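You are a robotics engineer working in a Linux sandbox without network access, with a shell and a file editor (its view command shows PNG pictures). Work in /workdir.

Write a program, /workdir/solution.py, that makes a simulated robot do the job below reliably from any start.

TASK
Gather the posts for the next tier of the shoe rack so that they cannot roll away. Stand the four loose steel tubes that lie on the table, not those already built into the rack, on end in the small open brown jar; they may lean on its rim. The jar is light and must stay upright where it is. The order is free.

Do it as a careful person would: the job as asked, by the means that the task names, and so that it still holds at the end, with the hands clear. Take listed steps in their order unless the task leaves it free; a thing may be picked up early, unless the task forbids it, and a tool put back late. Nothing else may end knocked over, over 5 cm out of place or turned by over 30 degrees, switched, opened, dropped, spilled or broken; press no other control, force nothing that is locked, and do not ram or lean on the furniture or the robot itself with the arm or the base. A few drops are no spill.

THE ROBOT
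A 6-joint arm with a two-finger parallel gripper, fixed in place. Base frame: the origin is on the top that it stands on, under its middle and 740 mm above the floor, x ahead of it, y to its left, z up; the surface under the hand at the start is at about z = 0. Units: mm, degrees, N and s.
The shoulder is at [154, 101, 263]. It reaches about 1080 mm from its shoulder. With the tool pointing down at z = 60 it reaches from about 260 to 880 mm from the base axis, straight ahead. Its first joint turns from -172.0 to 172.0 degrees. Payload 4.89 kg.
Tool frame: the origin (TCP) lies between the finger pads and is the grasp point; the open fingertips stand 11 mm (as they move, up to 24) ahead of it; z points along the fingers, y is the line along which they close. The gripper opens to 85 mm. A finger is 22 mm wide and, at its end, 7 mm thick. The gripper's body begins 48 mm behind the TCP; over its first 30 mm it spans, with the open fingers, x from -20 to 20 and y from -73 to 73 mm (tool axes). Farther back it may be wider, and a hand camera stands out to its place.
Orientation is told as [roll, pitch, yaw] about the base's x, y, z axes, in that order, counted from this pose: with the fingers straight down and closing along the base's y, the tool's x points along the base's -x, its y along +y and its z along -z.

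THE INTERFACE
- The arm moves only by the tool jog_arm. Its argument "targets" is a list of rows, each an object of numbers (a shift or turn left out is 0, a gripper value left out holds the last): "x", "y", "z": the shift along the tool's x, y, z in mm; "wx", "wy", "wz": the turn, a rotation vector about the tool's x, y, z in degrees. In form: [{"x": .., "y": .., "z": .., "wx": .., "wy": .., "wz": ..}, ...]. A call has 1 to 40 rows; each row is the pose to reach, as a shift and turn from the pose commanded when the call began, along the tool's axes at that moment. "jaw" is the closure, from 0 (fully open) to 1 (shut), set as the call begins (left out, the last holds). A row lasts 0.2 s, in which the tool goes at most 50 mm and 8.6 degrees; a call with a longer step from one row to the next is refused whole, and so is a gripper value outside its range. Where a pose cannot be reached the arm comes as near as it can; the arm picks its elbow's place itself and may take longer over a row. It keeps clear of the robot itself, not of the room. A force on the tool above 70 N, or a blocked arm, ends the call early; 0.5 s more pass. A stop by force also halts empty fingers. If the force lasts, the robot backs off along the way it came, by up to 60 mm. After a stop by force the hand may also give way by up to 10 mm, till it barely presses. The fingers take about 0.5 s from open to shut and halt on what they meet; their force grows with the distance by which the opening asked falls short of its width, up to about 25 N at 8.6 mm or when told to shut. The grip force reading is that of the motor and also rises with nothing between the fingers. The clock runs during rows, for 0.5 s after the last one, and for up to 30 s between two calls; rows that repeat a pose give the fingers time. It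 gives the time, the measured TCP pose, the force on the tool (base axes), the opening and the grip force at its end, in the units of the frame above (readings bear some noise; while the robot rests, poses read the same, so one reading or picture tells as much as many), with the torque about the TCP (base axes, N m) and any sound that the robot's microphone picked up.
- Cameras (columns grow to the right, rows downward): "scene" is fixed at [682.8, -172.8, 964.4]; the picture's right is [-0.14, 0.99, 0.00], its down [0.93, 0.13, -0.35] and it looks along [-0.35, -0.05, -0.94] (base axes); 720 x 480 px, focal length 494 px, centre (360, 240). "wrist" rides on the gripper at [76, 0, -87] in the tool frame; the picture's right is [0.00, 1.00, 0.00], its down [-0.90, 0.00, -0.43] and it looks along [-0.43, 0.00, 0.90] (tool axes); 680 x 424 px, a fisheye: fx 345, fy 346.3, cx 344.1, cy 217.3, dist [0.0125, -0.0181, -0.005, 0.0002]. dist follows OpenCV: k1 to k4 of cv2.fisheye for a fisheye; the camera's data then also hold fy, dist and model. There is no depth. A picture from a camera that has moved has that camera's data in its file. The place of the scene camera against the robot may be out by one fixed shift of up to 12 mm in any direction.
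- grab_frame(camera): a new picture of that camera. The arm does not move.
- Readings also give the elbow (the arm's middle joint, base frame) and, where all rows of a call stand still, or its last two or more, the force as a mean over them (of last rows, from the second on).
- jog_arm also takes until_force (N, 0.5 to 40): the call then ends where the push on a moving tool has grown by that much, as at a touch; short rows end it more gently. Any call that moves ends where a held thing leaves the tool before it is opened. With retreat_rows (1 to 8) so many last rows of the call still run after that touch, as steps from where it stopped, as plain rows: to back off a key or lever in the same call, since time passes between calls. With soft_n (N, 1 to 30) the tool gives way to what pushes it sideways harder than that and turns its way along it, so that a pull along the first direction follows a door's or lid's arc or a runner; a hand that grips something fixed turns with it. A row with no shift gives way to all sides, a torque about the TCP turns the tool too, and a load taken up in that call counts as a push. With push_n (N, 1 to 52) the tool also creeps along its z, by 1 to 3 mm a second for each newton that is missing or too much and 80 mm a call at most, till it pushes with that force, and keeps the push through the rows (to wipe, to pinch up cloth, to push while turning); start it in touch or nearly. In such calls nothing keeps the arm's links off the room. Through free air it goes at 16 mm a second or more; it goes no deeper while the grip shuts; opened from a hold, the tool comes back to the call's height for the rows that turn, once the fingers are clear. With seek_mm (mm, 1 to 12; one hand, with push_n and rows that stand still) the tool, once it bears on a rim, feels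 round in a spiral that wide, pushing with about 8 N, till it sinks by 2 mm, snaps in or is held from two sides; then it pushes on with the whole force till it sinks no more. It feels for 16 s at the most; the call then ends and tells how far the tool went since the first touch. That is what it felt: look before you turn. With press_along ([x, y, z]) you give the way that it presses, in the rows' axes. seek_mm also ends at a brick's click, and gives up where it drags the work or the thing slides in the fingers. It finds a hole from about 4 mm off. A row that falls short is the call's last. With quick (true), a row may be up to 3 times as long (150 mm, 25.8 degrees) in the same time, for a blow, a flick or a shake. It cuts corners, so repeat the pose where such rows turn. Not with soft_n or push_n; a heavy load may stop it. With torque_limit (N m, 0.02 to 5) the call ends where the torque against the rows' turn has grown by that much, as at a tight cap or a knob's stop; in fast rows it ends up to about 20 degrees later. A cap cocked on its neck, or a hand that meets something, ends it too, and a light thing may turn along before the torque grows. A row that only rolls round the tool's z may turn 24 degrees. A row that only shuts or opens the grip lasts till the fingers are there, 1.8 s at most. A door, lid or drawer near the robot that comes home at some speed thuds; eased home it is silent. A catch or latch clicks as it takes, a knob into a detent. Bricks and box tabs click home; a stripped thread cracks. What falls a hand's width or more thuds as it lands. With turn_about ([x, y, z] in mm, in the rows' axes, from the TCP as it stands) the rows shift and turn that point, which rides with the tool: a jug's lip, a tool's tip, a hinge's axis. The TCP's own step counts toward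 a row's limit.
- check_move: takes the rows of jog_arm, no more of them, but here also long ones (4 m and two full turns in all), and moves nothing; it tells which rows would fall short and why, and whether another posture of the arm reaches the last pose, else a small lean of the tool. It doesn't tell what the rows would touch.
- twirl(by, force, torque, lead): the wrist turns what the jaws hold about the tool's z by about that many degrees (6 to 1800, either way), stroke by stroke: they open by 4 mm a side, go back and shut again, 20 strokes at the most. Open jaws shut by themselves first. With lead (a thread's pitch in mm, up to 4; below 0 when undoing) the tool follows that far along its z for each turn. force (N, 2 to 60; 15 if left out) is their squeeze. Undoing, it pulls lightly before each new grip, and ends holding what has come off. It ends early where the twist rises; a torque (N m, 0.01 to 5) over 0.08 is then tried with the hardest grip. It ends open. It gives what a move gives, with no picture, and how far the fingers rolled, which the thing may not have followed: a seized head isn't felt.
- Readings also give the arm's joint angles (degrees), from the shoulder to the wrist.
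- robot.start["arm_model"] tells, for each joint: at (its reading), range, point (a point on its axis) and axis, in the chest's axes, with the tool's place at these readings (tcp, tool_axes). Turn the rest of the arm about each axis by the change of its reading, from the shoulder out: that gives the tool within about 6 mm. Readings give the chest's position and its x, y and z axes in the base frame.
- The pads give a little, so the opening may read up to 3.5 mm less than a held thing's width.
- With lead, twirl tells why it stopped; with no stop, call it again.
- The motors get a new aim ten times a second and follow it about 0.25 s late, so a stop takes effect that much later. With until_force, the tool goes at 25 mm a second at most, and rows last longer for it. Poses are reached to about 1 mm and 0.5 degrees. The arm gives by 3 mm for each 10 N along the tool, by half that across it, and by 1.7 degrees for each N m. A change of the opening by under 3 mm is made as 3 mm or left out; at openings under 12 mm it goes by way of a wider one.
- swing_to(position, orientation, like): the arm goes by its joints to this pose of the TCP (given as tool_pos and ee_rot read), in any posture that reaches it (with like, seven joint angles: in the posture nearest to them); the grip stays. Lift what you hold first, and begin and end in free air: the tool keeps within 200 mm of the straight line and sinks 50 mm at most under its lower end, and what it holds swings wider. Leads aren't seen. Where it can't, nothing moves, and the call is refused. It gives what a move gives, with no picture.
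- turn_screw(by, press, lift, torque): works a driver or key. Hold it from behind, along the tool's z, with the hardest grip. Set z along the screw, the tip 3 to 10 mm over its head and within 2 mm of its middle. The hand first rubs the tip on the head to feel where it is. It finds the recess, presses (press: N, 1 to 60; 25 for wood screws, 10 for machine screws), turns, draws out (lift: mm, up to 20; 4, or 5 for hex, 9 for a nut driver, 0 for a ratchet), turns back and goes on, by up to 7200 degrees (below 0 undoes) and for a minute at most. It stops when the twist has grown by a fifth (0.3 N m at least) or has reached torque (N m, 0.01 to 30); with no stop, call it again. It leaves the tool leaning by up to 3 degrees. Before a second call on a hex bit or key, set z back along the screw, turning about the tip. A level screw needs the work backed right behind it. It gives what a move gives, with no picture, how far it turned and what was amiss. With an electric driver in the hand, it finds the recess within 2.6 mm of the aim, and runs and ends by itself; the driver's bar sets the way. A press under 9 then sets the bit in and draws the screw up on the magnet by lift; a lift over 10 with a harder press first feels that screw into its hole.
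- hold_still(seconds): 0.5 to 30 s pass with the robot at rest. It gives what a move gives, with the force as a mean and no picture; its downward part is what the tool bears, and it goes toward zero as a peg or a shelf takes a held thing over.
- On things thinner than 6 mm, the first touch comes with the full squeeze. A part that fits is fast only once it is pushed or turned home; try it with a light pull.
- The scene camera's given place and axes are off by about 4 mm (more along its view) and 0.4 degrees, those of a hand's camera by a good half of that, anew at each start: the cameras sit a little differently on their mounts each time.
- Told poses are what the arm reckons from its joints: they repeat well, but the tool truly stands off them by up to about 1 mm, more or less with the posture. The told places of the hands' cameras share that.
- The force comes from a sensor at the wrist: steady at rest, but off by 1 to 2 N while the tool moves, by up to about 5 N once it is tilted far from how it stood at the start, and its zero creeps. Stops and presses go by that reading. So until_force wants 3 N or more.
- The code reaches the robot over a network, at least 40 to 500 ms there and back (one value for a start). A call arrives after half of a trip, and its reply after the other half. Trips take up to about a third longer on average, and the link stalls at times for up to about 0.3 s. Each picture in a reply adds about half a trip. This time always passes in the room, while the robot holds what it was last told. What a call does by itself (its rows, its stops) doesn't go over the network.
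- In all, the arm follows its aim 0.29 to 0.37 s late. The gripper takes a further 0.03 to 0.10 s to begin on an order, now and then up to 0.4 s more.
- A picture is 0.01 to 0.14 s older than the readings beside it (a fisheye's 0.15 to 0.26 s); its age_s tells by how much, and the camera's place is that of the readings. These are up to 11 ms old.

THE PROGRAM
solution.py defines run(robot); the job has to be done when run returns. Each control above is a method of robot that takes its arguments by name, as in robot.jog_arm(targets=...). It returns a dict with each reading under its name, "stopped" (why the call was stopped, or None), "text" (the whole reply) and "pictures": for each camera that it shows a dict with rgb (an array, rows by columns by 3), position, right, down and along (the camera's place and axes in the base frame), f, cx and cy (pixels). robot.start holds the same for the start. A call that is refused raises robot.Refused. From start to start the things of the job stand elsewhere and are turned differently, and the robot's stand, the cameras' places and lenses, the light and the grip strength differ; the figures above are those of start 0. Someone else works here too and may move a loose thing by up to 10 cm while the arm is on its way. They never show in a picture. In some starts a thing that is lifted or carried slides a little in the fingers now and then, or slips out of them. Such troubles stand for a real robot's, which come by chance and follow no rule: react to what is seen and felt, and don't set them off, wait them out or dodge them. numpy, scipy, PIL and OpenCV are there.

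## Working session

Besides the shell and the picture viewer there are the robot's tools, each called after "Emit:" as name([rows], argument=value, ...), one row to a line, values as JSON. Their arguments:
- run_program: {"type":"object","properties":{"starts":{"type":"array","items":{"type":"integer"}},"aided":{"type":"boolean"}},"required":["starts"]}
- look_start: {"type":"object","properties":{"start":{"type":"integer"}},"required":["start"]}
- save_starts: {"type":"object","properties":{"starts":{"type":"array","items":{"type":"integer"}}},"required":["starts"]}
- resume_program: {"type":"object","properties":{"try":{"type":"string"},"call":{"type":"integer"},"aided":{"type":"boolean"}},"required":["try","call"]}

Start 0 reads:
time: 0.0
tool_pos: [465.0, -191.8, 331.8]
ee_rot: [0.0, 0.0, 0.0]
contact_force: [0.0, 0.0, 0.0]
wrist_torque: [0.0, 0.0, 0.0]
opening: 85.1
gripper_force: 0.1
joint angles: [-42.7, -6.5, 0.0, 113.0, 106.6, 90.0, -42.7]
elbow: [29.0, 37.9, 685.0]
chest position: [0.1, 0.0, 263.0]
chest axes: [[1.0, 0.0004, 0.0], [-0.0004, 1.0, 0.0], [0.0, 0.0, 1.0]]
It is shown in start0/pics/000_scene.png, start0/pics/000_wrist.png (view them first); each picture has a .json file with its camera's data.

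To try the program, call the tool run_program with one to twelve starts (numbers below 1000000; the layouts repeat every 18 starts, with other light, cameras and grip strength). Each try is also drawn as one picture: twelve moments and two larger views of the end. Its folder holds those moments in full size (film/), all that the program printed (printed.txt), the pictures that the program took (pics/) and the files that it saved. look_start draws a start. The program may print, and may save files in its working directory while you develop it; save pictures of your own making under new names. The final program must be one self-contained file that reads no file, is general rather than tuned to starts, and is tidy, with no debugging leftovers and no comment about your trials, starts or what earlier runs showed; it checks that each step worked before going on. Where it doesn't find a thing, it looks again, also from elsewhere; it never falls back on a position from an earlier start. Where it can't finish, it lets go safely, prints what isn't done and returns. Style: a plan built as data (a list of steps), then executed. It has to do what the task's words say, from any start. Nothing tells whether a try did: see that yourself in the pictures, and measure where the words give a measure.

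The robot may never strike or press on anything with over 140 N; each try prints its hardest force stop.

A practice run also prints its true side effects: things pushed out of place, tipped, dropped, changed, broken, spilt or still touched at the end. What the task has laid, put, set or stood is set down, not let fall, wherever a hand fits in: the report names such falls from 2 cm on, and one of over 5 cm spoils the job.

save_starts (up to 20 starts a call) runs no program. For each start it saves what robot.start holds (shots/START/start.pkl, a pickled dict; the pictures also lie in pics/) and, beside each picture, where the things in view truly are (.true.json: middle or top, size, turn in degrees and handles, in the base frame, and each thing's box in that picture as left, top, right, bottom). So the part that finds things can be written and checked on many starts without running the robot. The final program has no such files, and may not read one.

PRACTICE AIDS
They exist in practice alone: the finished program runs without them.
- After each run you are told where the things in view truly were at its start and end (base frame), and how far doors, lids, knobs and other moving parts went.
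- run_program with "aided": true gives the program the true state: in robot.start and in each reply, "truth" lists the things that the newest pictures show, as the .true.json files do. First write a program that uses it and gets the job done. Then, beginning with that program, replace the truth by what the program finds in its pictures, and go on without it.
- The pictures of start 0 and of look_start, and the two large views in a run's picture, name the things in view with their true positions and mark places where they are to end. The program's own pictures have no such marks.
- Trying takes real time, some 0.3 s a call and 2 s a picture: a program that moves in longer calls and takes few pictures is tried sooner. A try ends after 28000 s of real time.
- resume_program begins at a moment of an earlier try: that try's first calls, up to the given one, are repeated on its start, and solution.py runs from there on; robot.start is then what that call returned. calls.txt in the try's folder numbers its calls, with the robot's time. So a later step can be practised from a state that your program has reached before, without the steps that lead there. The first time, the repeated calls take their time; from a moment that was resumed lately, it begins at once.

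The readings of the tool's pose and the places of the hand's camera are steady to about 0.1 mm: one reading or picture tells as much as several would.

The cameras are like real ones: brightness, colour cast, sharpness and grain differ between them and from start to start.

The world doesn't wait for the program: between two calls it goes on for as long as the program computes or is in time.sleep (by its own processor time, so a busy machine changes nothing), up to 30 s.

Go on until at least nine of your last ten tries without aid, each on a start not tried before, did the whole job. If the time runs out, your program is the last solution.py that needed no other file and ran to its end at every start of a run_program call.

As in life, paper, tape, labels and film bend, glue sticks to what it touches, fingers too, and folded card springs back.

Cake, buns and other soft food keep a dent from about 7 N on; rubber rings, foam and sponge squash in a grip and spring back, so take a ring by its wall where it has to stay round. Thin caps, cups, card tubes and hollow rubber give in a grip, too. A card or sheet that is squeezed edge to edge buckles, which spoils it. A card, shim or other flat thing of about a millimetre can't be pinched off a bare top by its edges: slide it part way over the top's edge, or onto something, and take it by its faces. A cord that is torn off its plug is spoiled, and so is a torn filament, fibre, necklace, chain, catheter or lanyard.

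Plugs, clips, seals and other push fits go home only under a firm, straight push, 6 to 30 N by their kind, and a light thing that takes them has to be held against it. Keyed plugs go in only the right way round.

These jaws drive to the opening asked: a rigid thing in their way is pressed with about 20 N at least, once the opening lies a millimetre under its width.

```bash
cd /workdir; ls -laR . | head -50; cat start0/pics/*.json; nproc; python3 -c "import cv2, scipy, numpy; print(cv2.__version__, scipy.__version__, numpy.__version__)"
```

```text
.:
total 16
drwxr-xr-x  4 agent agent 4096 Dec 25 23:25 .
drwxr-xr-x 22 root  root  4096 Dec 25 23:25 ..
drwxr-xr-x  2 agent agent 4096 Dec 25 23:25 pics
drwxr-xr-x  3 agent agent 4096 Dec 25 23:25 start0

./pics:
total 8
drwxr-xr-x 2 agent agent 4096 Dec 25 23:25 .
drwxr-xr-x 4 agent agent 4096 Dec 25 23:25 ..

./start0:
total 12
drwxr-xr-x 3 agent agent 4096 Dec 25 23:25 .
drwxr-xr-x 4 agent agent 4096 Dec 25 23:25 ..
drwxr-xr-x 2 agent agent 4096 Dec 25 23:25 pics

./start0/pics:
total 920
drwxr-xr-x 2 agent agent   4096 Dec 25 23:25 .
drwxr-xr-x 3 agent agent   4096 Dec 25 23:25 ..
-rw-r--r-- 1 agent agent    196 Jan  1  1970 000_scene.json
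-rw-r--r-- 1 agent agent 475528 Jan  1  1970 000_scene.png
-rw-r--r-- 1 agent agent    271 Jan  1  1970 000_wrist.json
-rw-r--r-- 1 agent agent 443613 Jan  1  1970 000_wrist.png
{"position": [682.8, -172.8, 964.4], "right": [-0.1406, 0.9901, 0.0], "down": [0.9268, 0.1317, -0.3517], "along": [-0.3482, -0.0495, -0.9361], "f": 493.5, "cx": 360.0, "cy": 240.0, "age_s": 0.115}{"position": [389.4, -191.6, 418.0], "right": [0.0004, 1.0, -0.0006], "down": [0.9031, -0.0001, 0.4295], "along": [0.4295, -0.0008, -0.9031], "f": 345.0, "cx": 344.1, "cy": 217.3, "fy": 346.3, "dist": [0.0125, -0.0181, -0.005, 0.0002], "model": "fisheye", "age_s": 0.185}2
4.12.0 1.16.1 2.3.5
```

View /workdir/start0/pics/000_scene.png

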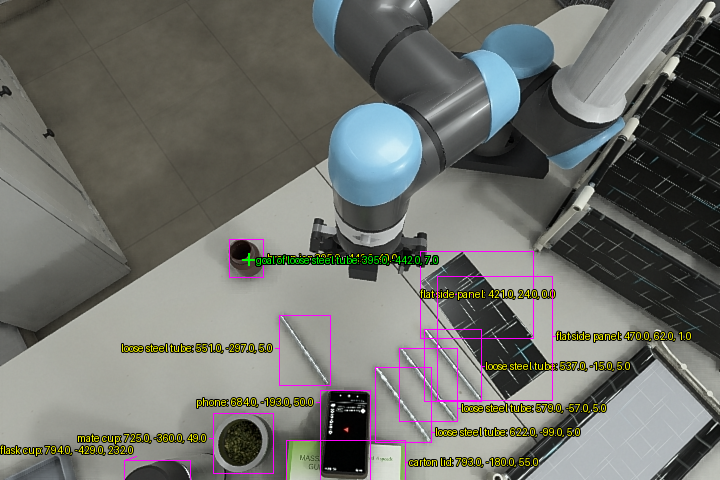

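View /workdir/start0/pics/000_wrist.png

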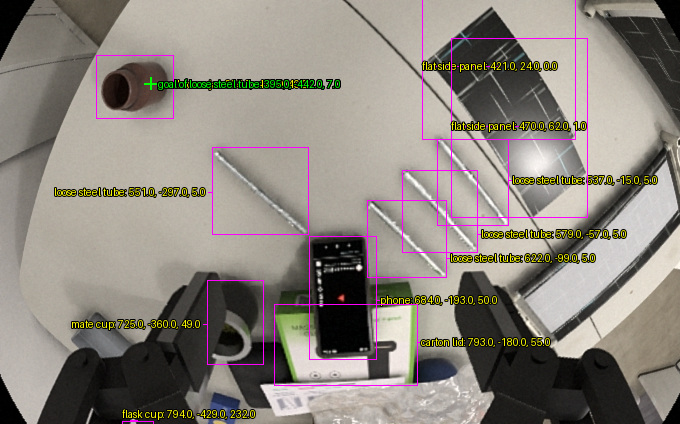

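Emit:
save_starts(starts=[0,1,2,3,4,5,6,7,8,9,10,11,12,13,14,15,16,17])

```text
shots/0: start.pkl, pics/000_scene.true.json, pics/000_wrist.true.json
shots/1: start.pkl, pics/000_scene.true.json, pics/000_wrist.true.json
shots/2: start.pkl, pics/000_scene.true.json, pics/000_wrist.true.json
shots/3: start.pkl, pics/000_scene.true.json, pics/000_wrist.true.json
shots/4: start.pkl, pics/000_scene.true.json, pics/000_wrist.true.json
shots/5: start.pkl, pics/000_scene.true.json, pics/000_wrist.true.json
shots/6: start.pkl, pics/000_scene.true.json, pics/000_wrist.true.json
shots/7: start.pkl, pics/000_scene.true.json, pics/000_wrist.true.json
shots/8: start.pkl, pics/000_scene.true.json, pics/000_wrist.true.json
shots/9: start.pkl, pics/000_scene.true.json, pics/000_wrist.true.json
shots/10: start.pkl, pics/000_scene.true.json, pics/000_wrist.true.json
shots/11: start.pkl, pics/000_scene.true.json, pics/000_wrist.true.json
shots/12: start.pkl, pics/000_scene.true.json, pics/000_wrist.true.json
shots/13: start.pkl, pics/000_scene.true.json, pics/000_wrist.true.json
shots/14: start.pkl, pics/000_scene.true.json, pics/000_wrist.true.json
shots/15: start.pkl, pics/000_scene.true.json, pics/000_wrist.true.json
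shots/16: start.pkl, pics/000_scene.true.json, pics/000_wrist.true.json
shots/17: start.pkl, pics/000_scene.true.json, pics/000_wrist.true.json
```

```bash
cd /workdir; ls shots/0 shots/0/pics; cat shots/0/pics/000_scene.true.json; echo; python3 -c "
import pickle
d=pickle.load(open('shots/0/start.pkl','rb'))
for k,v in d.items():
    if k=='pictures':
        for c,p in v.items(): print(c,{a:(b if a!='rgb' else b.shape) for a,b in p.items()})
    else: print(k,':',v)
"
```

```text
shots/0:
pics
start.pkl

shots/0/pics:
000_scene.json
000_scene.png
000_scene.true.json
000_wrist.json
000_wrist.png
000_wrist.true.json
{"time_s": 0.0, "things": [{"name": "loose steel tube", "centre": [537.0, -15.0, 5.0], "size": [10.0, 10.0, 158.0], "yaw": -45.0, "tilt": 90, "foot_top_z": [0.0, 10.0], "box": [424, 329, 481, 401]}, {"name": "brown jar", "centre": [395.0, -442.0, 40.0], "size": [60.0, 60.0, 80.0], "yaw": 168.0, "tilt": 0, "foot_top_z": [0.0, 80.0], "box": [229, 239, 263, 277]}, {"name": "loose steel tube", "centre": [579.0, -57.0, 5.0], "size": [10.0, 10.0, 158.0], "yaw": -45.0, "tilt": 90, "foot_top_z": [0.0, 10.0], "box": [399, 348, 457, 421]}, {"name": "loose steel tube", "centre": [622.0, -99.0, 5.0], "size": [10.0, 10.0, 158.0], "yaw": -45.0, "tilt": 90, "foot_top_z": [0.0, 10.0], "box": [375, 367, 431, 442]}, {"name": "loose steel tube", "centre": [551.0, -297.0, 5.0], "size": [10.0, 10.0, 158.0], "yaw": -45.0, "tilt": 90, "foot_top_z": [0.0, 10.0], "box": [279, 315, 330, 385]}, {"name": "phone", "centre": [684.0, -193.0, 50.0], "size": [78.0, 165.0, 10.0], "yaw": -84.0, "tilt": 34, "foot_top_z": [0.0, 100.0], "box": [320, 390, 370, 480]}, {"name": "flat side panel", "centre": [421.0, 24.0, 0.0], "corners": [[538.0, 59.0, 0.0], [460.0, 139.0, 0.0], [305.0, -10.0, 0.0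], [383.0, -91.0, 0.0]], "top_z": 0.0, "own_corners": [[305.0, -10.0, 0.0], [383.0, -91.0, 0.0], [538.0, 59.0, 0.0], [460.0, 139.0, 0.0]], "lies_open": 1.0, "box": [420, 251, 533, 338]}, {"name": "flask cup", "centre": [794.0, -429.0, 232.0], "size": [73.0, 71.0, 66.0], "yaw": -25.0, "tilt": 0, "foot_top_z": [199.0, 265.0], "box": [124, 460, 190, 480]}, {"name": "flat side panel", "centre": [470.0, 62.0, 1.0], "corners": [[514.0, 175.0, 0.0], [353.0, 32.0, 1.0], [427.0, -51.0, 1.0], [588.0, 91.0, 0.0]], "top_z": 1.0, "own_corners": [[353.0, 32.0, 1.0], [427.0, -51.0, 1.0], [588.0, 91.0, 0.0], [514.0, 175.0, 0.0]], "lies_open": 1.0, "box": [437, 276, 552, 400]}, {"name": "mate cup", "centre": [725.0, -360.0, 49.0], "size": [88.0, 88.0, 97.0], "yaw": -45.0, "tilt": 0, "foot_top_z": [0.0, 97.0], "box": [213, 413, 273, 473]}, {"name": "carton lid", "centre": [793.0, -180.0, 55.0], "moves": "turns", "axis": [-0.1, 1.0, 0.0], "pivot": [884.0, -171.0, 55.0], "now": -0.0, "shut_open": [0.0, 170.0], "box": [286, 440, 405, 480]}]}
stopped : None
text : time: 0.0
tool_pos: [465.0, -191.8, 331.8]
ee_rot: [0.0, 0.0, 0.0]
contact_force: [0.0, 0.0, 0.0]
wrist_torque: [0.0, 0.0, 0.0]
opening: 85.1
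gripper_force: 0.1
joint angles: [-42.7, -6.5, 0.0, 113.0, 106.6, 90.0, -42.7]
elbow: [29.0, 37.9, 685.0]
chest position: [0.1, 0.0, 263.0]
chest axes: [[1.0, 0.0004, 0.0], [-0.0004, 1.0, 0.0], [0.0, 0.0, 1.0]]
time : 0.0
tool_pos : [465.0, -191.8, 331.8]
ee_rot : [0.0, 0.0, 0.0]
contact_force : [0.0, 0.0, 0.0]
wrist_torque : [0.0, 0.0, 0.0]
opening : 85.1
gripper_force : 0.1
joint angles : [-42.7, -6.5, 0.0, 113.0, 106.6, 90.0, -42.7]
elbow : [29.0, 37.9, 685.0]
chest position : [0.1, 0.0, 263.0]
chest axes : [[1.0, 0.0004, 0.0], [-0.0004, 1.0, 0.0], [0.0, 0.0, 1.0]]
scene {'position': array([ 682.8, -172.8,  964.4]), 'right': array([-0.1406,  0.9901,  0.    ]), 'down': array([ 0.9268,  0.1317, -0.3517]), 'along': array([-0.3482, -0.0495, -0.9361]), 'f': 493.5, 'cx': 360.0, 'cy': 240.0, 'age_s': 0.115, 'rgb': (480, 720, 3)}
wrist {'position': array([ 389.4, -191.6,  418. ]), 'right': array([ 4.e-04,  1.e+00, -6.e-04]), 'down': array([ 9.031e-01, -1.000e-04,  4.295e-01]), 'along': array([ 4.295e-01, -8.000e-04, -9.031e-01]), 'f': 345.0, 'cx': 344.1, 'cy': 217.3, 'fy': 346.3, 'dist': array([ 0.0125, -0.0181, -0.005 ,  0.0002]), 'model': 'fisheye', 'age_s': 0.185, 'rgb': (424, 680, 3)}
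arm_model : {'at': [-42.73, -6.5, 0.0, 113.03, 106.55, 90.04, -42.75], 'range': [[-170.0, 170.0], [-95.0, 112.0], [0.0, 0.0], [2.0, 164.0], [-66.0, 273.0], [-170.0, 170.0], [-175.0, 175.0]], 'point': [[60.0, 0.0, 0.0], [153.6, 101.4, 0.0], [153.6, 101.4, 0.0], [29.4, 37.8, 422.3], [305.5, -217.2, 310.8], [391.6, -123.9, 310.8], [465.1, -191.9, 210.8]], 'axis': [[0.0, 0.0, 1.0], [0.6786, 0.7345, 0.0], [0.0, 0.0, 0.0], [0.6786, 0.7345, 0.0], [-0.6786, -0.7345, 0.0], [-0.7345, 0.6786, -0.0004], [-0.0002, -0.0008, -1.0]], 'slides': [False, False, False, False, False, False, False], 'tcp': [465.0, -192.0, 68.8], 'tool_axes': [[-1.0, -0.0002, 0.0002], [-0.0002, 1.0, -0.0008], [-0.0002, -0.0008, -1.0]]}
```

```bash
cd /workdir; python3 -c "
import pickle, numpy as np, cv2
for cam in ['scene','wrist']:
  for b in range(3):
    ims=[]
    for s in range(b*6,b*6+6):
        d=pickle.load(open(f'shots/{s}/start.pkl','rb'))
        im=d['pictures'][cam]['rgb'][:,:,::-1].copy()
        cv2.putText(im,str(s),(10,30),0,1,(0,255,255),2)
        ims.append(im)
    cv2.imwrite(f'pics/m_{cam}{b}.png',np.vstack([np.hstack(ims[i:i+2]) for i in (0,2,4)]))
"
```

```text
(no output)
```

View /workdir/pics/m_scene0.png

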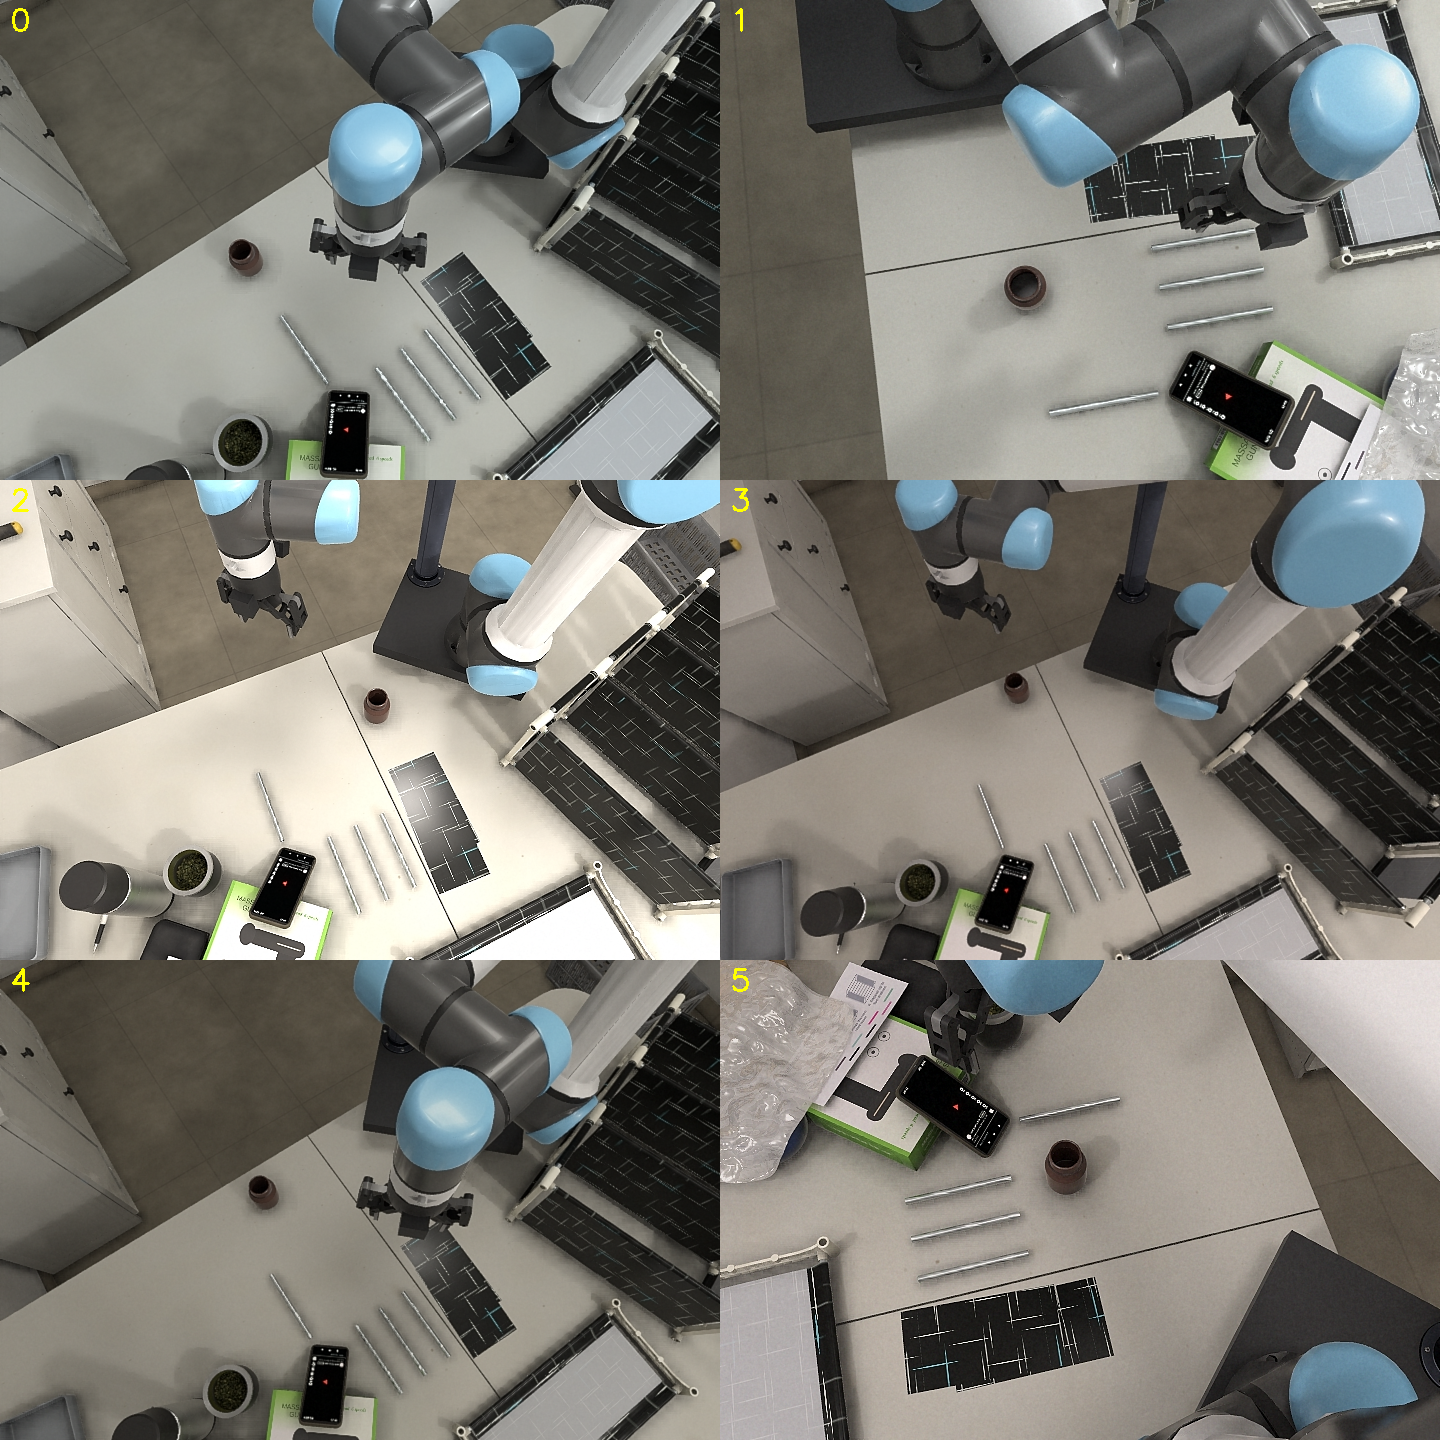

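View /workdir/pics/m_scene1.png

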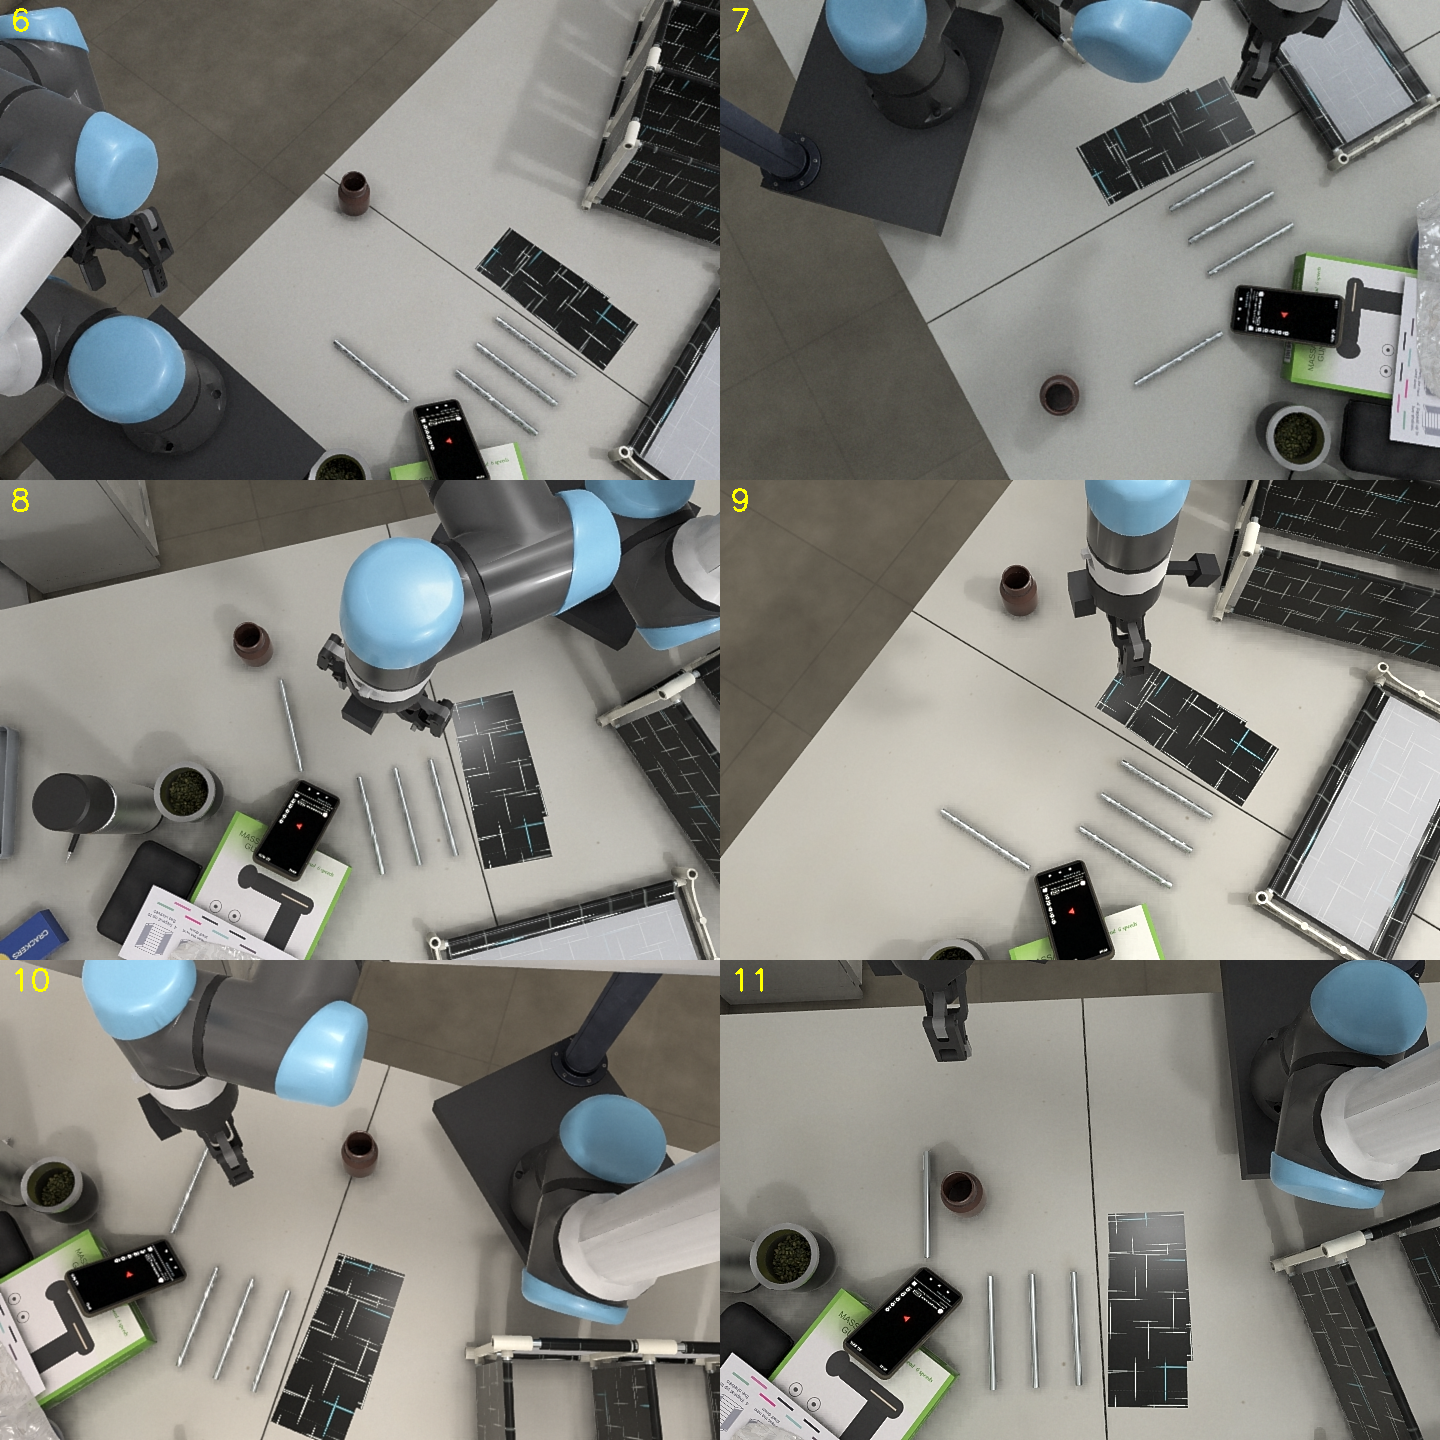

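View /workdir/pics/m_scene2.png

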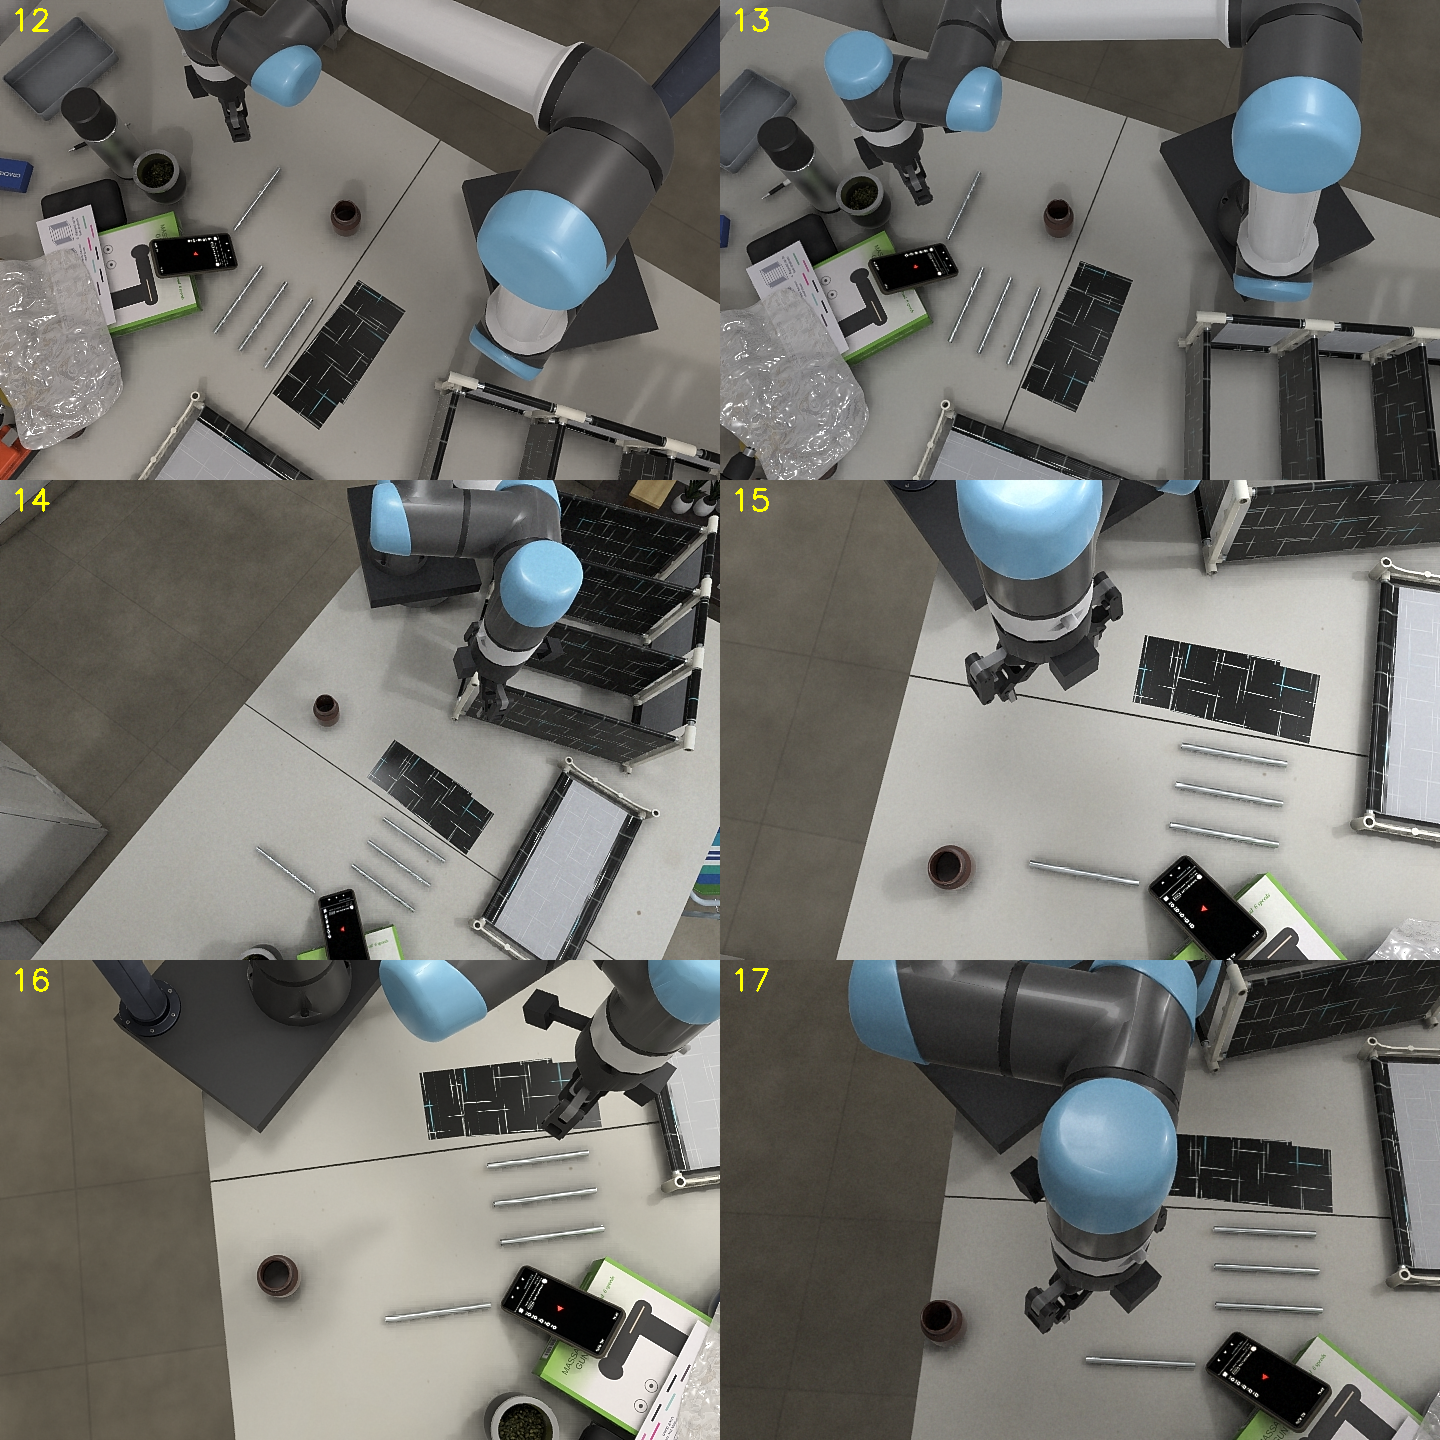

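```bash
cd /workdir; python3 -c "
import pickle, json, numpy as np
for s in range(18):
    d=pickle.load(open(f'shots/{s}/start.pkl','rb'))
    th={}
    for c in ['scene','wrist']:
        for t in json.load(open(f'shots/{s}/pics/000_{c}.true.json'))['things']:
            th[(t['name'],tuple(t['centre']))]=t
    print(s,d['tool_pos'],d['ee_rot'],d['joint angles'],d['pictures']['scene']['position'], d['pictures']['scene']['f'])
    for k,t in sorted(th.items()):
        if 'tube' in k[0] or 'jar' in k[0]: print('    ',t['name'],t['centre'],t.get('size'),t.get('yaw'),t.get('tilt'))
    print('     ',[(k[0],[int(x) for x in k[1]]) for k in sorted(th) if not('tube' in k[0] or 'jar' in k[0])])
"
```

```text
0 [465.0, -191.8, 331.8] [0.0, 0.0, 0.0] [-42.7, -6.5, 0.0, 113.0, 106.6, 90.0, -42.7] [ 682.8 -172.8  964.4] 493.5
     brown jar [395.0, -442.0, 40.0] [60.0, 60.0, 80.0] 168.0 0
     loose steel tube [537.0, -15.0, 5.0] [10.0, 10.0, 158.0] -45.0 90
     loose steel tube [551.0, -297.0, 5.0] [10.0, 10.0, 158.0] -45.0 90
     loose steel tube [579.0, -57.0, 5.0] [10.0, 10.0, 158.0] -45.0 90
     loose steel tube [622.0, -99.0, 5.0] [10.0, 10.0, 158.0] -45.0 90
      [('carton lid', [793, -180, 55]), ('flask cup', [794, -429, 232]), ('flat side panel', [421, 24, 0]), ('flat side panel', [470, 62, 1]), ('mate cup', [725, -360, 49]), ('phone', [684, -193, 50])]
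1 [418.4, 295.6, 296.9] [0.1, 0.2, 0.0] [22.7, -2.4, 0.0, 114.6, 112.1, 89.9, 22.7] [546.8  86.4 958.6] 644.2
     brown jar [420.0, 46.0, 40.0] [60.0, 60.0, 80.0] 70.0 0
     loose steel tube [390.0, 319.0, 5.0] [10.0, 10.0, 158.0] 0.0 90
     loose steel tube [450.0, 319.0, 5.0] [10.0, 10.0, 158.0] 0.0 90
     loose steel tube [510.0, 319.0, 5.0] [10.0, 10.0, 158.0] 0.0 90
     loose steel tube [600.0, 129.0, 5.0] [10.0, 10.0, 158.0] 0.0 90
      [('carton lid', [688, 383, 55]), ('flat side panel', [281, 265, 0]), ('flat side panel', [289, 326, 1]), ('green carton', [688, 383, 27]), ('mate cup', [767, 208, 49]), ('phone', [620, 297, 50])]
2 [307.5, -356.6, 312.1] [0.0, 0.0, 0.0] [-73.2, -7.7, 0.0, 117.1, 109.3, 90.0, -73.2] [695.8 -32.7 973.3] 460.6
     brown jar [262.0, -164.0, 40.0] [60.0, 60.0, 80.0] 148.0 0
     loose steel tube [537.0, -15.0, 5.0] [10.0, 10.0, 158.0] -45.0 90
     loose steel tube [551.0, -297.0, 5.0] [10.0, 10.0, 158.0] -45.0 90
     loose steel tube [579.0, -57.0, 5.0] [10.0, 10.0, 158.0] -45.0 90
     loose steel tube [622.0, -99.0, 5.0] [10.0, 10.0, 158.0] -45.0 90
      []
3 [237.1, -403.3, 309.9] [0.0, 0.0, 0.0] [-84.0, -6.6, 0.0, 116.5, 109.9, 90.0, -84.0] [ 587.   -71.5 1006.1] 425.2
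     brown jar [245.0, -358.0, 40.0] [60.0, 60.0, 80.0] 73.0 0
     loose steel tube [537.0, -15.0, 5.0] [10.0, 10.0, 158.0] -45.0 90
     loose steel tube [551.0, -298.0, 5.0] [10.0, 10.0, 158.0] -45.0 90
     loose steel tube [579.0, -57.0, 5.0] [10.0, 10.0, 158.0] -45.0 90
     loose steel tube [622.0, -100.0, 5.0] [10.0, 10.0, 158.0] -45.0 90
      []
4 [435.5, -102.0, 373.7] [0.0, 0.0, 0.0] [-35.3, -16.8, 0.0, 114.7, 97.9, 90.0, -35.3] [ 643.7 -133.6  986.6] 460.0
     brown jar [325.0, -408.0, 40.0] [60.0, 60.0, 80.0] 80.0 0
     inner tier steel tube [187.0, 190.0, 211.0] [10.0, 10.0, 158.0] -119.0 90
     loose steel tube [537.0, -15.0, 5.0] [10.0, 10.0, 158.0] -45.0 90
     loose steel tube [551.0, -297.0, 5.0] [10.0, 10.0, 158.0] -45.0 90
     loose steel tube [579.0, -57.0, 5.0] [10.0, 10.0, 158.0] -45.0 90
     loose steel tube [622.0, -99.0, 5.0] [10.0, 10.0, 158.0] -45.0 90
      [('flat side panel', [421, 24, 0]), ('flat side panel', [470, 62, 1]), ('panel sleeve', [184, 192, 211]), ('phone', [684, -193, 50])]
5 [522.2, -137.7, 359.7] [0.0, -0.1, 0.2] [-32.8, -2.7, 0.0, 105.3, 102.7, 90.0, -32.9] [240.8 152.5 905.5] 659.4
     brown jar [462.0, -165.0, 40.0] [60.0, 60.0, 80.0] 7.0 0
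     loose steel tube [501.0, 21.0, 5.0] [10.0, 10.0, 158.0] -45.0 90
     loose steel tube [516.0, -262.0, 5.0] [10.0, 10.0, 158.0] -45.0 90
     loose steel tube [544.0, -22.0, 5.0] [10.0, 10.0, 158.0] -45.0 90
     loose steel tube [586.0, -64.0, 5.0] [10.0, 10.0, 158.0] -45.0 90
      [('carton lid', [757, -145, 55]), ('flask cup', [759, -394, 232]), ('flat side panel', [386, 60, 0]), ('flat side panel', [435, 97, 1]), ('green carton', [757, -145, 27]), ('mate cup', [690, -324, 49]), ('phone', [648, -157, 50]), ('vacuum flask', [759, -394, 118])]
6 [127.0, 56.5, 352.4] [-22.5, 32.3, 14.0] [13.2, -41.3, 0.0, 129.5, 56.2, 113.0, -0.8] [  99.7 -325.1 1000.4] 600.9
     brown jar [530.0, 49.0, 40.0] [60.0, 60.0, 80.0] 139.0 0
     loose steel tube [300.0, -179.0, 5.0] [10.0, 10.0, 158.0] 180.0 90
     loose steel tube [390.0, -369.0, 5.0] [10.0, 10.0, 158.0] 180.0 90
     loose steel tube [450.0, -369.0, 5.0] [10.0, 10.0, 158.0] 180.0 90
     loose steel tube [510.0, -369.0, 5.0] [10.0, 10.0, 158.0] 180.0 90
      [('flask cup', [35, -258, 232]), ('mate cup', [133, -258, 49]), ('vacuum flask', [35, -258, 118])]
7 [493.6, 59.6, 335.3] [0.2, -0.3, -0.5] [-10.1, -8.4, 0.0, 114.1, 106.0, 89.8, -9.6] [ 393.2 -290.5 1003.8] 626.8
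     brown jar [386.0, -397.0, 40.0] [60.0, 60.0, 80.0] 54.0 0
     loose steel tube [537.0, -15.0, 5.0] [10.0, 10.0, 158.0] -45.0 90
     loose steel tube [551.0, -297.0, 5.0] [10.0, 10.0, 158.0] -45.0 90
     loose steel tube [579.0, -57.0, 5.0] [10.0, 10.0, 158.0] -45.0 90
     loose steel tube [622.0, -99.0, 5.0] [10.0, 10.0, 158.0] -45.0 90
      [('flat side panel', [421, 24, 0]), ('flat side panel', [470, 62, 1]), ('inner tier side panel', [184, 192, 110]), ('phone', [684, -193, 50]), ('rack shelf', [360, 326, 110]), ('rack shelf', [647, 284, 23])]
8 [471.0, -127.8, 330.5] [0.0, 0.0, 0.1] [-35.4, -9.1, 0.0, 115.4, 106.3, 90.0, -35.5] [608.3 -72.5 956.5] 581.1
     brown jar [437.0, -383.0, 40.0] [60.0, 60.0, 80.0] -14.0 0
     loose steel tube [501.0, 21.0, 5.0] [10.0, 10.0, 158.0] -45.0 90
     loose steel tube [516.0, -262.0, 5.0] [10.0, 10.0, 158.0] -45.0 90
     loose steel tube [544.0, -22.0, 5.0] [10.0, 10.0, 158.0] -45.0 90
     loose steel tube [586.0, -64.0, 5.0] [10.0, 10.0, 158.0] -45.0 90
      [('carton lid', [757, -145, 55]), ('flask cup', [759, -394, 232]), ('flat side panel', [386, 60, 0]), ('flat side panel', [435, 97, 1]), ('green carton', [757, -145, 27]), ('mate cup', [690, -324, 49]), ('phone', [648, -157, 50])]
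9 [213.3, 533.9, 310.9] [-0.1, -0.1, 0.0] [60.1, 9.4, 0.0, 99.9, 109.2, 90.1, 60.0] [322.6 827.2 998.2] 659.4
     brown jar [311.0, 317.0, 40.0] [60.0, 60.0, 80.0] 142.0 0
     inner tier steel tube [-49.0, 329.0, 211.0] [10.0, 10.0, 158.0] -29.0 90
     loose steel tube [156.0, 678.0, 5.0] [10.0, 10.0, 158.0] 45.0 90
     loose steel tube [199.0, 720.0, 5.0] [10.0, 10.0, 158.0] 45.0 90
     loose steel tube [241.0, 763.0, 5.0] [10.0, 10.0, 158.0] 45.0 90
     loose steel tube [439.0, 692.0, 5.0] [10.0, 10.0, 158.0] 45.0 90
      [('flat side panel', [80, 612, 1]), ('flat side panel', [118, 563, 0]), ('inner tier side panel', [-51, 325, 110]), ('panel sleeve', [-51, 325, 211]), ('phone', [334, 825, 50]), ('rack shelf', [-185, 502, 110])]
10 [463.9, -196.1, 334.5] [-0.1, 0.0, 0.1] [-43.3, -6.5, 0.0, 112.7, 106.2, 90.0, -43.3] [457.7 123.7 986.4] 626.1
     brown jar [282.0, -213.0, 40.0] [60.0, 60.0, 80.0] 46.0 0
     loose steel tube [537.0, -15.0, 5.0] [10.0, 10.0, 158.0] -45.0 90
     loose steel tube [551.0, -297.0, 5.0] [10.0, 10.0, 158.0] -45.0 90
     loose steel tube [579.0, -57.0, 5.0] [10.0, 10.0, 158.0] -45.0 90
     loose steel tube [622.0, -99.0, 5.0] [10.0, 10.0, 158.0] -45.0 90
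      [('carton lid', [793, -180, 55]), ('flask cup', [794, -429, 232]), ('flat side panel', [421, 24, 0]), ('flat side panel', [470, 62, 1]), ('mate cup', [725, -360, 49]), ('phone', [684, -193, 50])]
11 [486.7, 12.1, 379.6] [0.0, -0.2, -0.1] [-16.7, -11.3, 0.0, 109.8, 98.7, 89.9, -16.6] [396.7 318.7 963.9] 659.4
     brown jar [542.0, 123.0, 40.0] [60.0, 60.0, 80.0] 158.0 0
     loose steel tube [390.0, 319.0, 5.0] [10.0, 10.0, 158.0] 0.0 90
     loose steel tube [450.0, 319.0, 5.0] [10.0, 10.0, 158.0] 0.0 90
     loose steel tube [510.0, 319.0, 5.0] [10.0, 10.0, 158.0] 0.0 90
     loose steel tube [600.0, 129.0, 5.0] [10.0, 10.0, 158.0] 0.0 90
      [('flask cup', [865, 208, 232])]
12 [524.0, -323.4, 341.8] [0.0, 0.0, -0.1] [-48.6, 9.5, 0.0, 95.1, 104.5, 90.0, -48.5] [ 441.5  180.1 1284.1] 659.4
     brown jar [383.0, -211.0, 40.0] [60.0, 60.0, 80.0] 58.0 0
     loose steel tube [537.0, -15.0, 5.0] [10.0, 10.0, 158.0] -45.0 90
     loose steel tube [551.0, -298.0, 5.0] [10.0, 10.0, 158.0] -45.0 90
     loose steel tube [579.0, -57.0, 5.0] [10.0, 10.0, 158.0] -45.0 90
     loose steel tube [622.0, -100.0, 5.0] [10.0, 10.0, 158.0] -45.0 90
      [('carton lid', [793, -180, 55]), ('flask cup', [794, -429, 232]), ('green carton', [793, -180, 27]), ('mate cup', [725, -360, 49]), ('phone', [684, -193, 50]), ('vacuum flask', [794, -429, 118])]
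13 [605.3, -221.1, 334.5] [0.0, 0.0, 0.1] [-35.3, 12.8, 0.0, 92.1, 104.9, 90.0, -35.3] [ 567.4  291.6 1244.2] 659.4
     brown jar [390.0, -178.0, 40.0] [60.0, 60.0, 80.0] 117.0 0
     loose steel tube [537.0, -15.0, 5.0] [10.0, 10.0, 158.0] -45.0 90
     loose steel tube [551.0, -297.0, 5.0] [10.0, 10.0, 158.0] -45.0 90
     loose steel tube [579.0, -57.0, 5.0] [10.0, 10.0, 158.0] -45.0 90
     loose steel tube [622.0, -99.0, 5.0] [10.0, 10.0, 158.0] -45.0 90
      [('black case', [892, -333, 28]), ('carton lid', [793, -180, 55]), ('flask cup', [794, -429, 232]), ('green carton', [793, -180, 27]), ('instruction leaflet', [906, -205, 54]), ('mate cup', [725, -360, 49]), ('phone', [684, -193, 50]), ('vacuum flask', [794, -429, 118])]
14 [44.4, 477.1, 343.8] [0.1, 0.0, -0.1] [75.6, -2.8, 0.0, 107.9, 105.1, 90.0, 75.6] [ 272.9  729.4 1022.9] 450.3
     brown jar [298.0, 360.0, 40.0] [60.0, 60.0, 80.0] 56.0 0
     inner tier steel tube [-49.0, 329.0, 211.0] [10.0, 10.0, 158.0] -29.0 90
     loose steel tube [156.0, 678.0, 5.0] [10.0, 10.0, 158.0] 45.0 90
     loose steel tube [199.0, 720.0, 5.0] [10.0, 10.0, 158.0] 45.0 90
     loose steel tube [241.0, 763.0, 5.0] [10.0, 10.0, 158.0] 45.0 90
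     loose steel tube [439.0, 692.0, 5.0] [10.0, 10.0, 158.0] 45.0 90
     middle tier steel tube [-132.0, 178.0, 211.0] [10.0, 10.0, 158.0] -29.0 90
      [('flat side panel', [80, 612, 1]), ('flat side panel', [118, 563, 0]), ('inner tier side panel', [-51, 325, 110]), ('middle tier side panel', [-134, 175, 110]), ('panel sleeve', [-134, 175, 211]), ('panel sleeve', [-51, 325, 8]), ('panel sleeve', [-51, 325, 211]), ('rack shelf', [-268, 351, 110]), ('rack shelf', [-185, 502, 110])]
15 [378.5, -223.4, 388.5] [0.1, -0.1, 0.1] [-55.3, -17.1, 0.0, 112.8, 95.7, 89.9, -55.3] [ 552.7 -327.3  975.8] 659.4
     brown jar [440.0, -445.0, 40.0] [60.0, 60.0, 80.0] 13.0 0
     loose steel tube [537.0, -15.0, 5.0] [10.0, 10.0, 158.0] -45.0 90
     loose steel tube [551.0, -297.0, 5.0] [10.0, 10.0, 158.0] -45.0 90
     loose steel tube [579.0, -57.0, 5.0] [10.0, 10.0, 158.0] -45.0 90
     loose steel tube [622.0, -99.0, 5.0] [10.0, 10.0, 158.0] -45.0 90
      []
16 [471.1, 1.6, 305.5] [0.0, 0.1, 0.0] [-18.8, -10.8, 0.0, 120.6, 109.7, 90.1, -18.7] [ 423.5 -337.3 1004.3] 659.4
     brown jar [297.0, -363.0, 40.0] [60.0, 60.0, 80.0] 5.0 0
     loose steel tube [501.0, 21.0, 5.0] [10.0, 10.0, 158.0] -45.0 90
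     loose steel tube [516.0, -262.0, 5.0] [10.0, 10.0, 158.0] -45.0 90
     loose steel tube [544.0, -22.0, 5.0] [10.0, 10.0, 158.0] -45.0 90
     loose steel tube [586.0, -64.0, 5.0] [10.0, 10.0, 158.0] -45.0 90
      [('carton lid', [757, -145, 55]), ('flat side panel', [386, 60, 0]), ('flat side panel', [435, 97, 1]), ('green carton', [757, -145, 27]), ('inner tier side panel', [148, 228, 110]), ('phone', [648, -157, 50]), ('rack shelf', [325, 362, 110])]
17 [446.8, -298.9, 375.7] [0.0, 0.0, 0.0] [-53.6, -2.1, 0.0, 102.4, 100.3, 90.0, -53.5] [ 546.6 -414.2  982.5] 659.4
     brown jar [286.0, -439.0, 40.0] [60.0, 60.0, 80.0] -174.0 0
     loose steel tube [501.0, 21.0, 5.0] [10.0, 10.0, 158.0] -45.0 90
     loose steel tube [515.0, -262.0, 5.0] [10.0, 10.0, 158.0] -45.0 90
     loose steel tube [544.0, -22.0, 5.0] [10.0, 10.0, 158.0] -45.0 90
     loose steel tube [586.0, -64.0, 5.0] [10.0, 10.0, 158.0] -45.0 90
      [('flask cup', [759, -394, 232]), ('mate cup', [689, -325, 49]), ('phone', [648, -157, 50]), ('vacuum flask', [759, -394, 118])]
```

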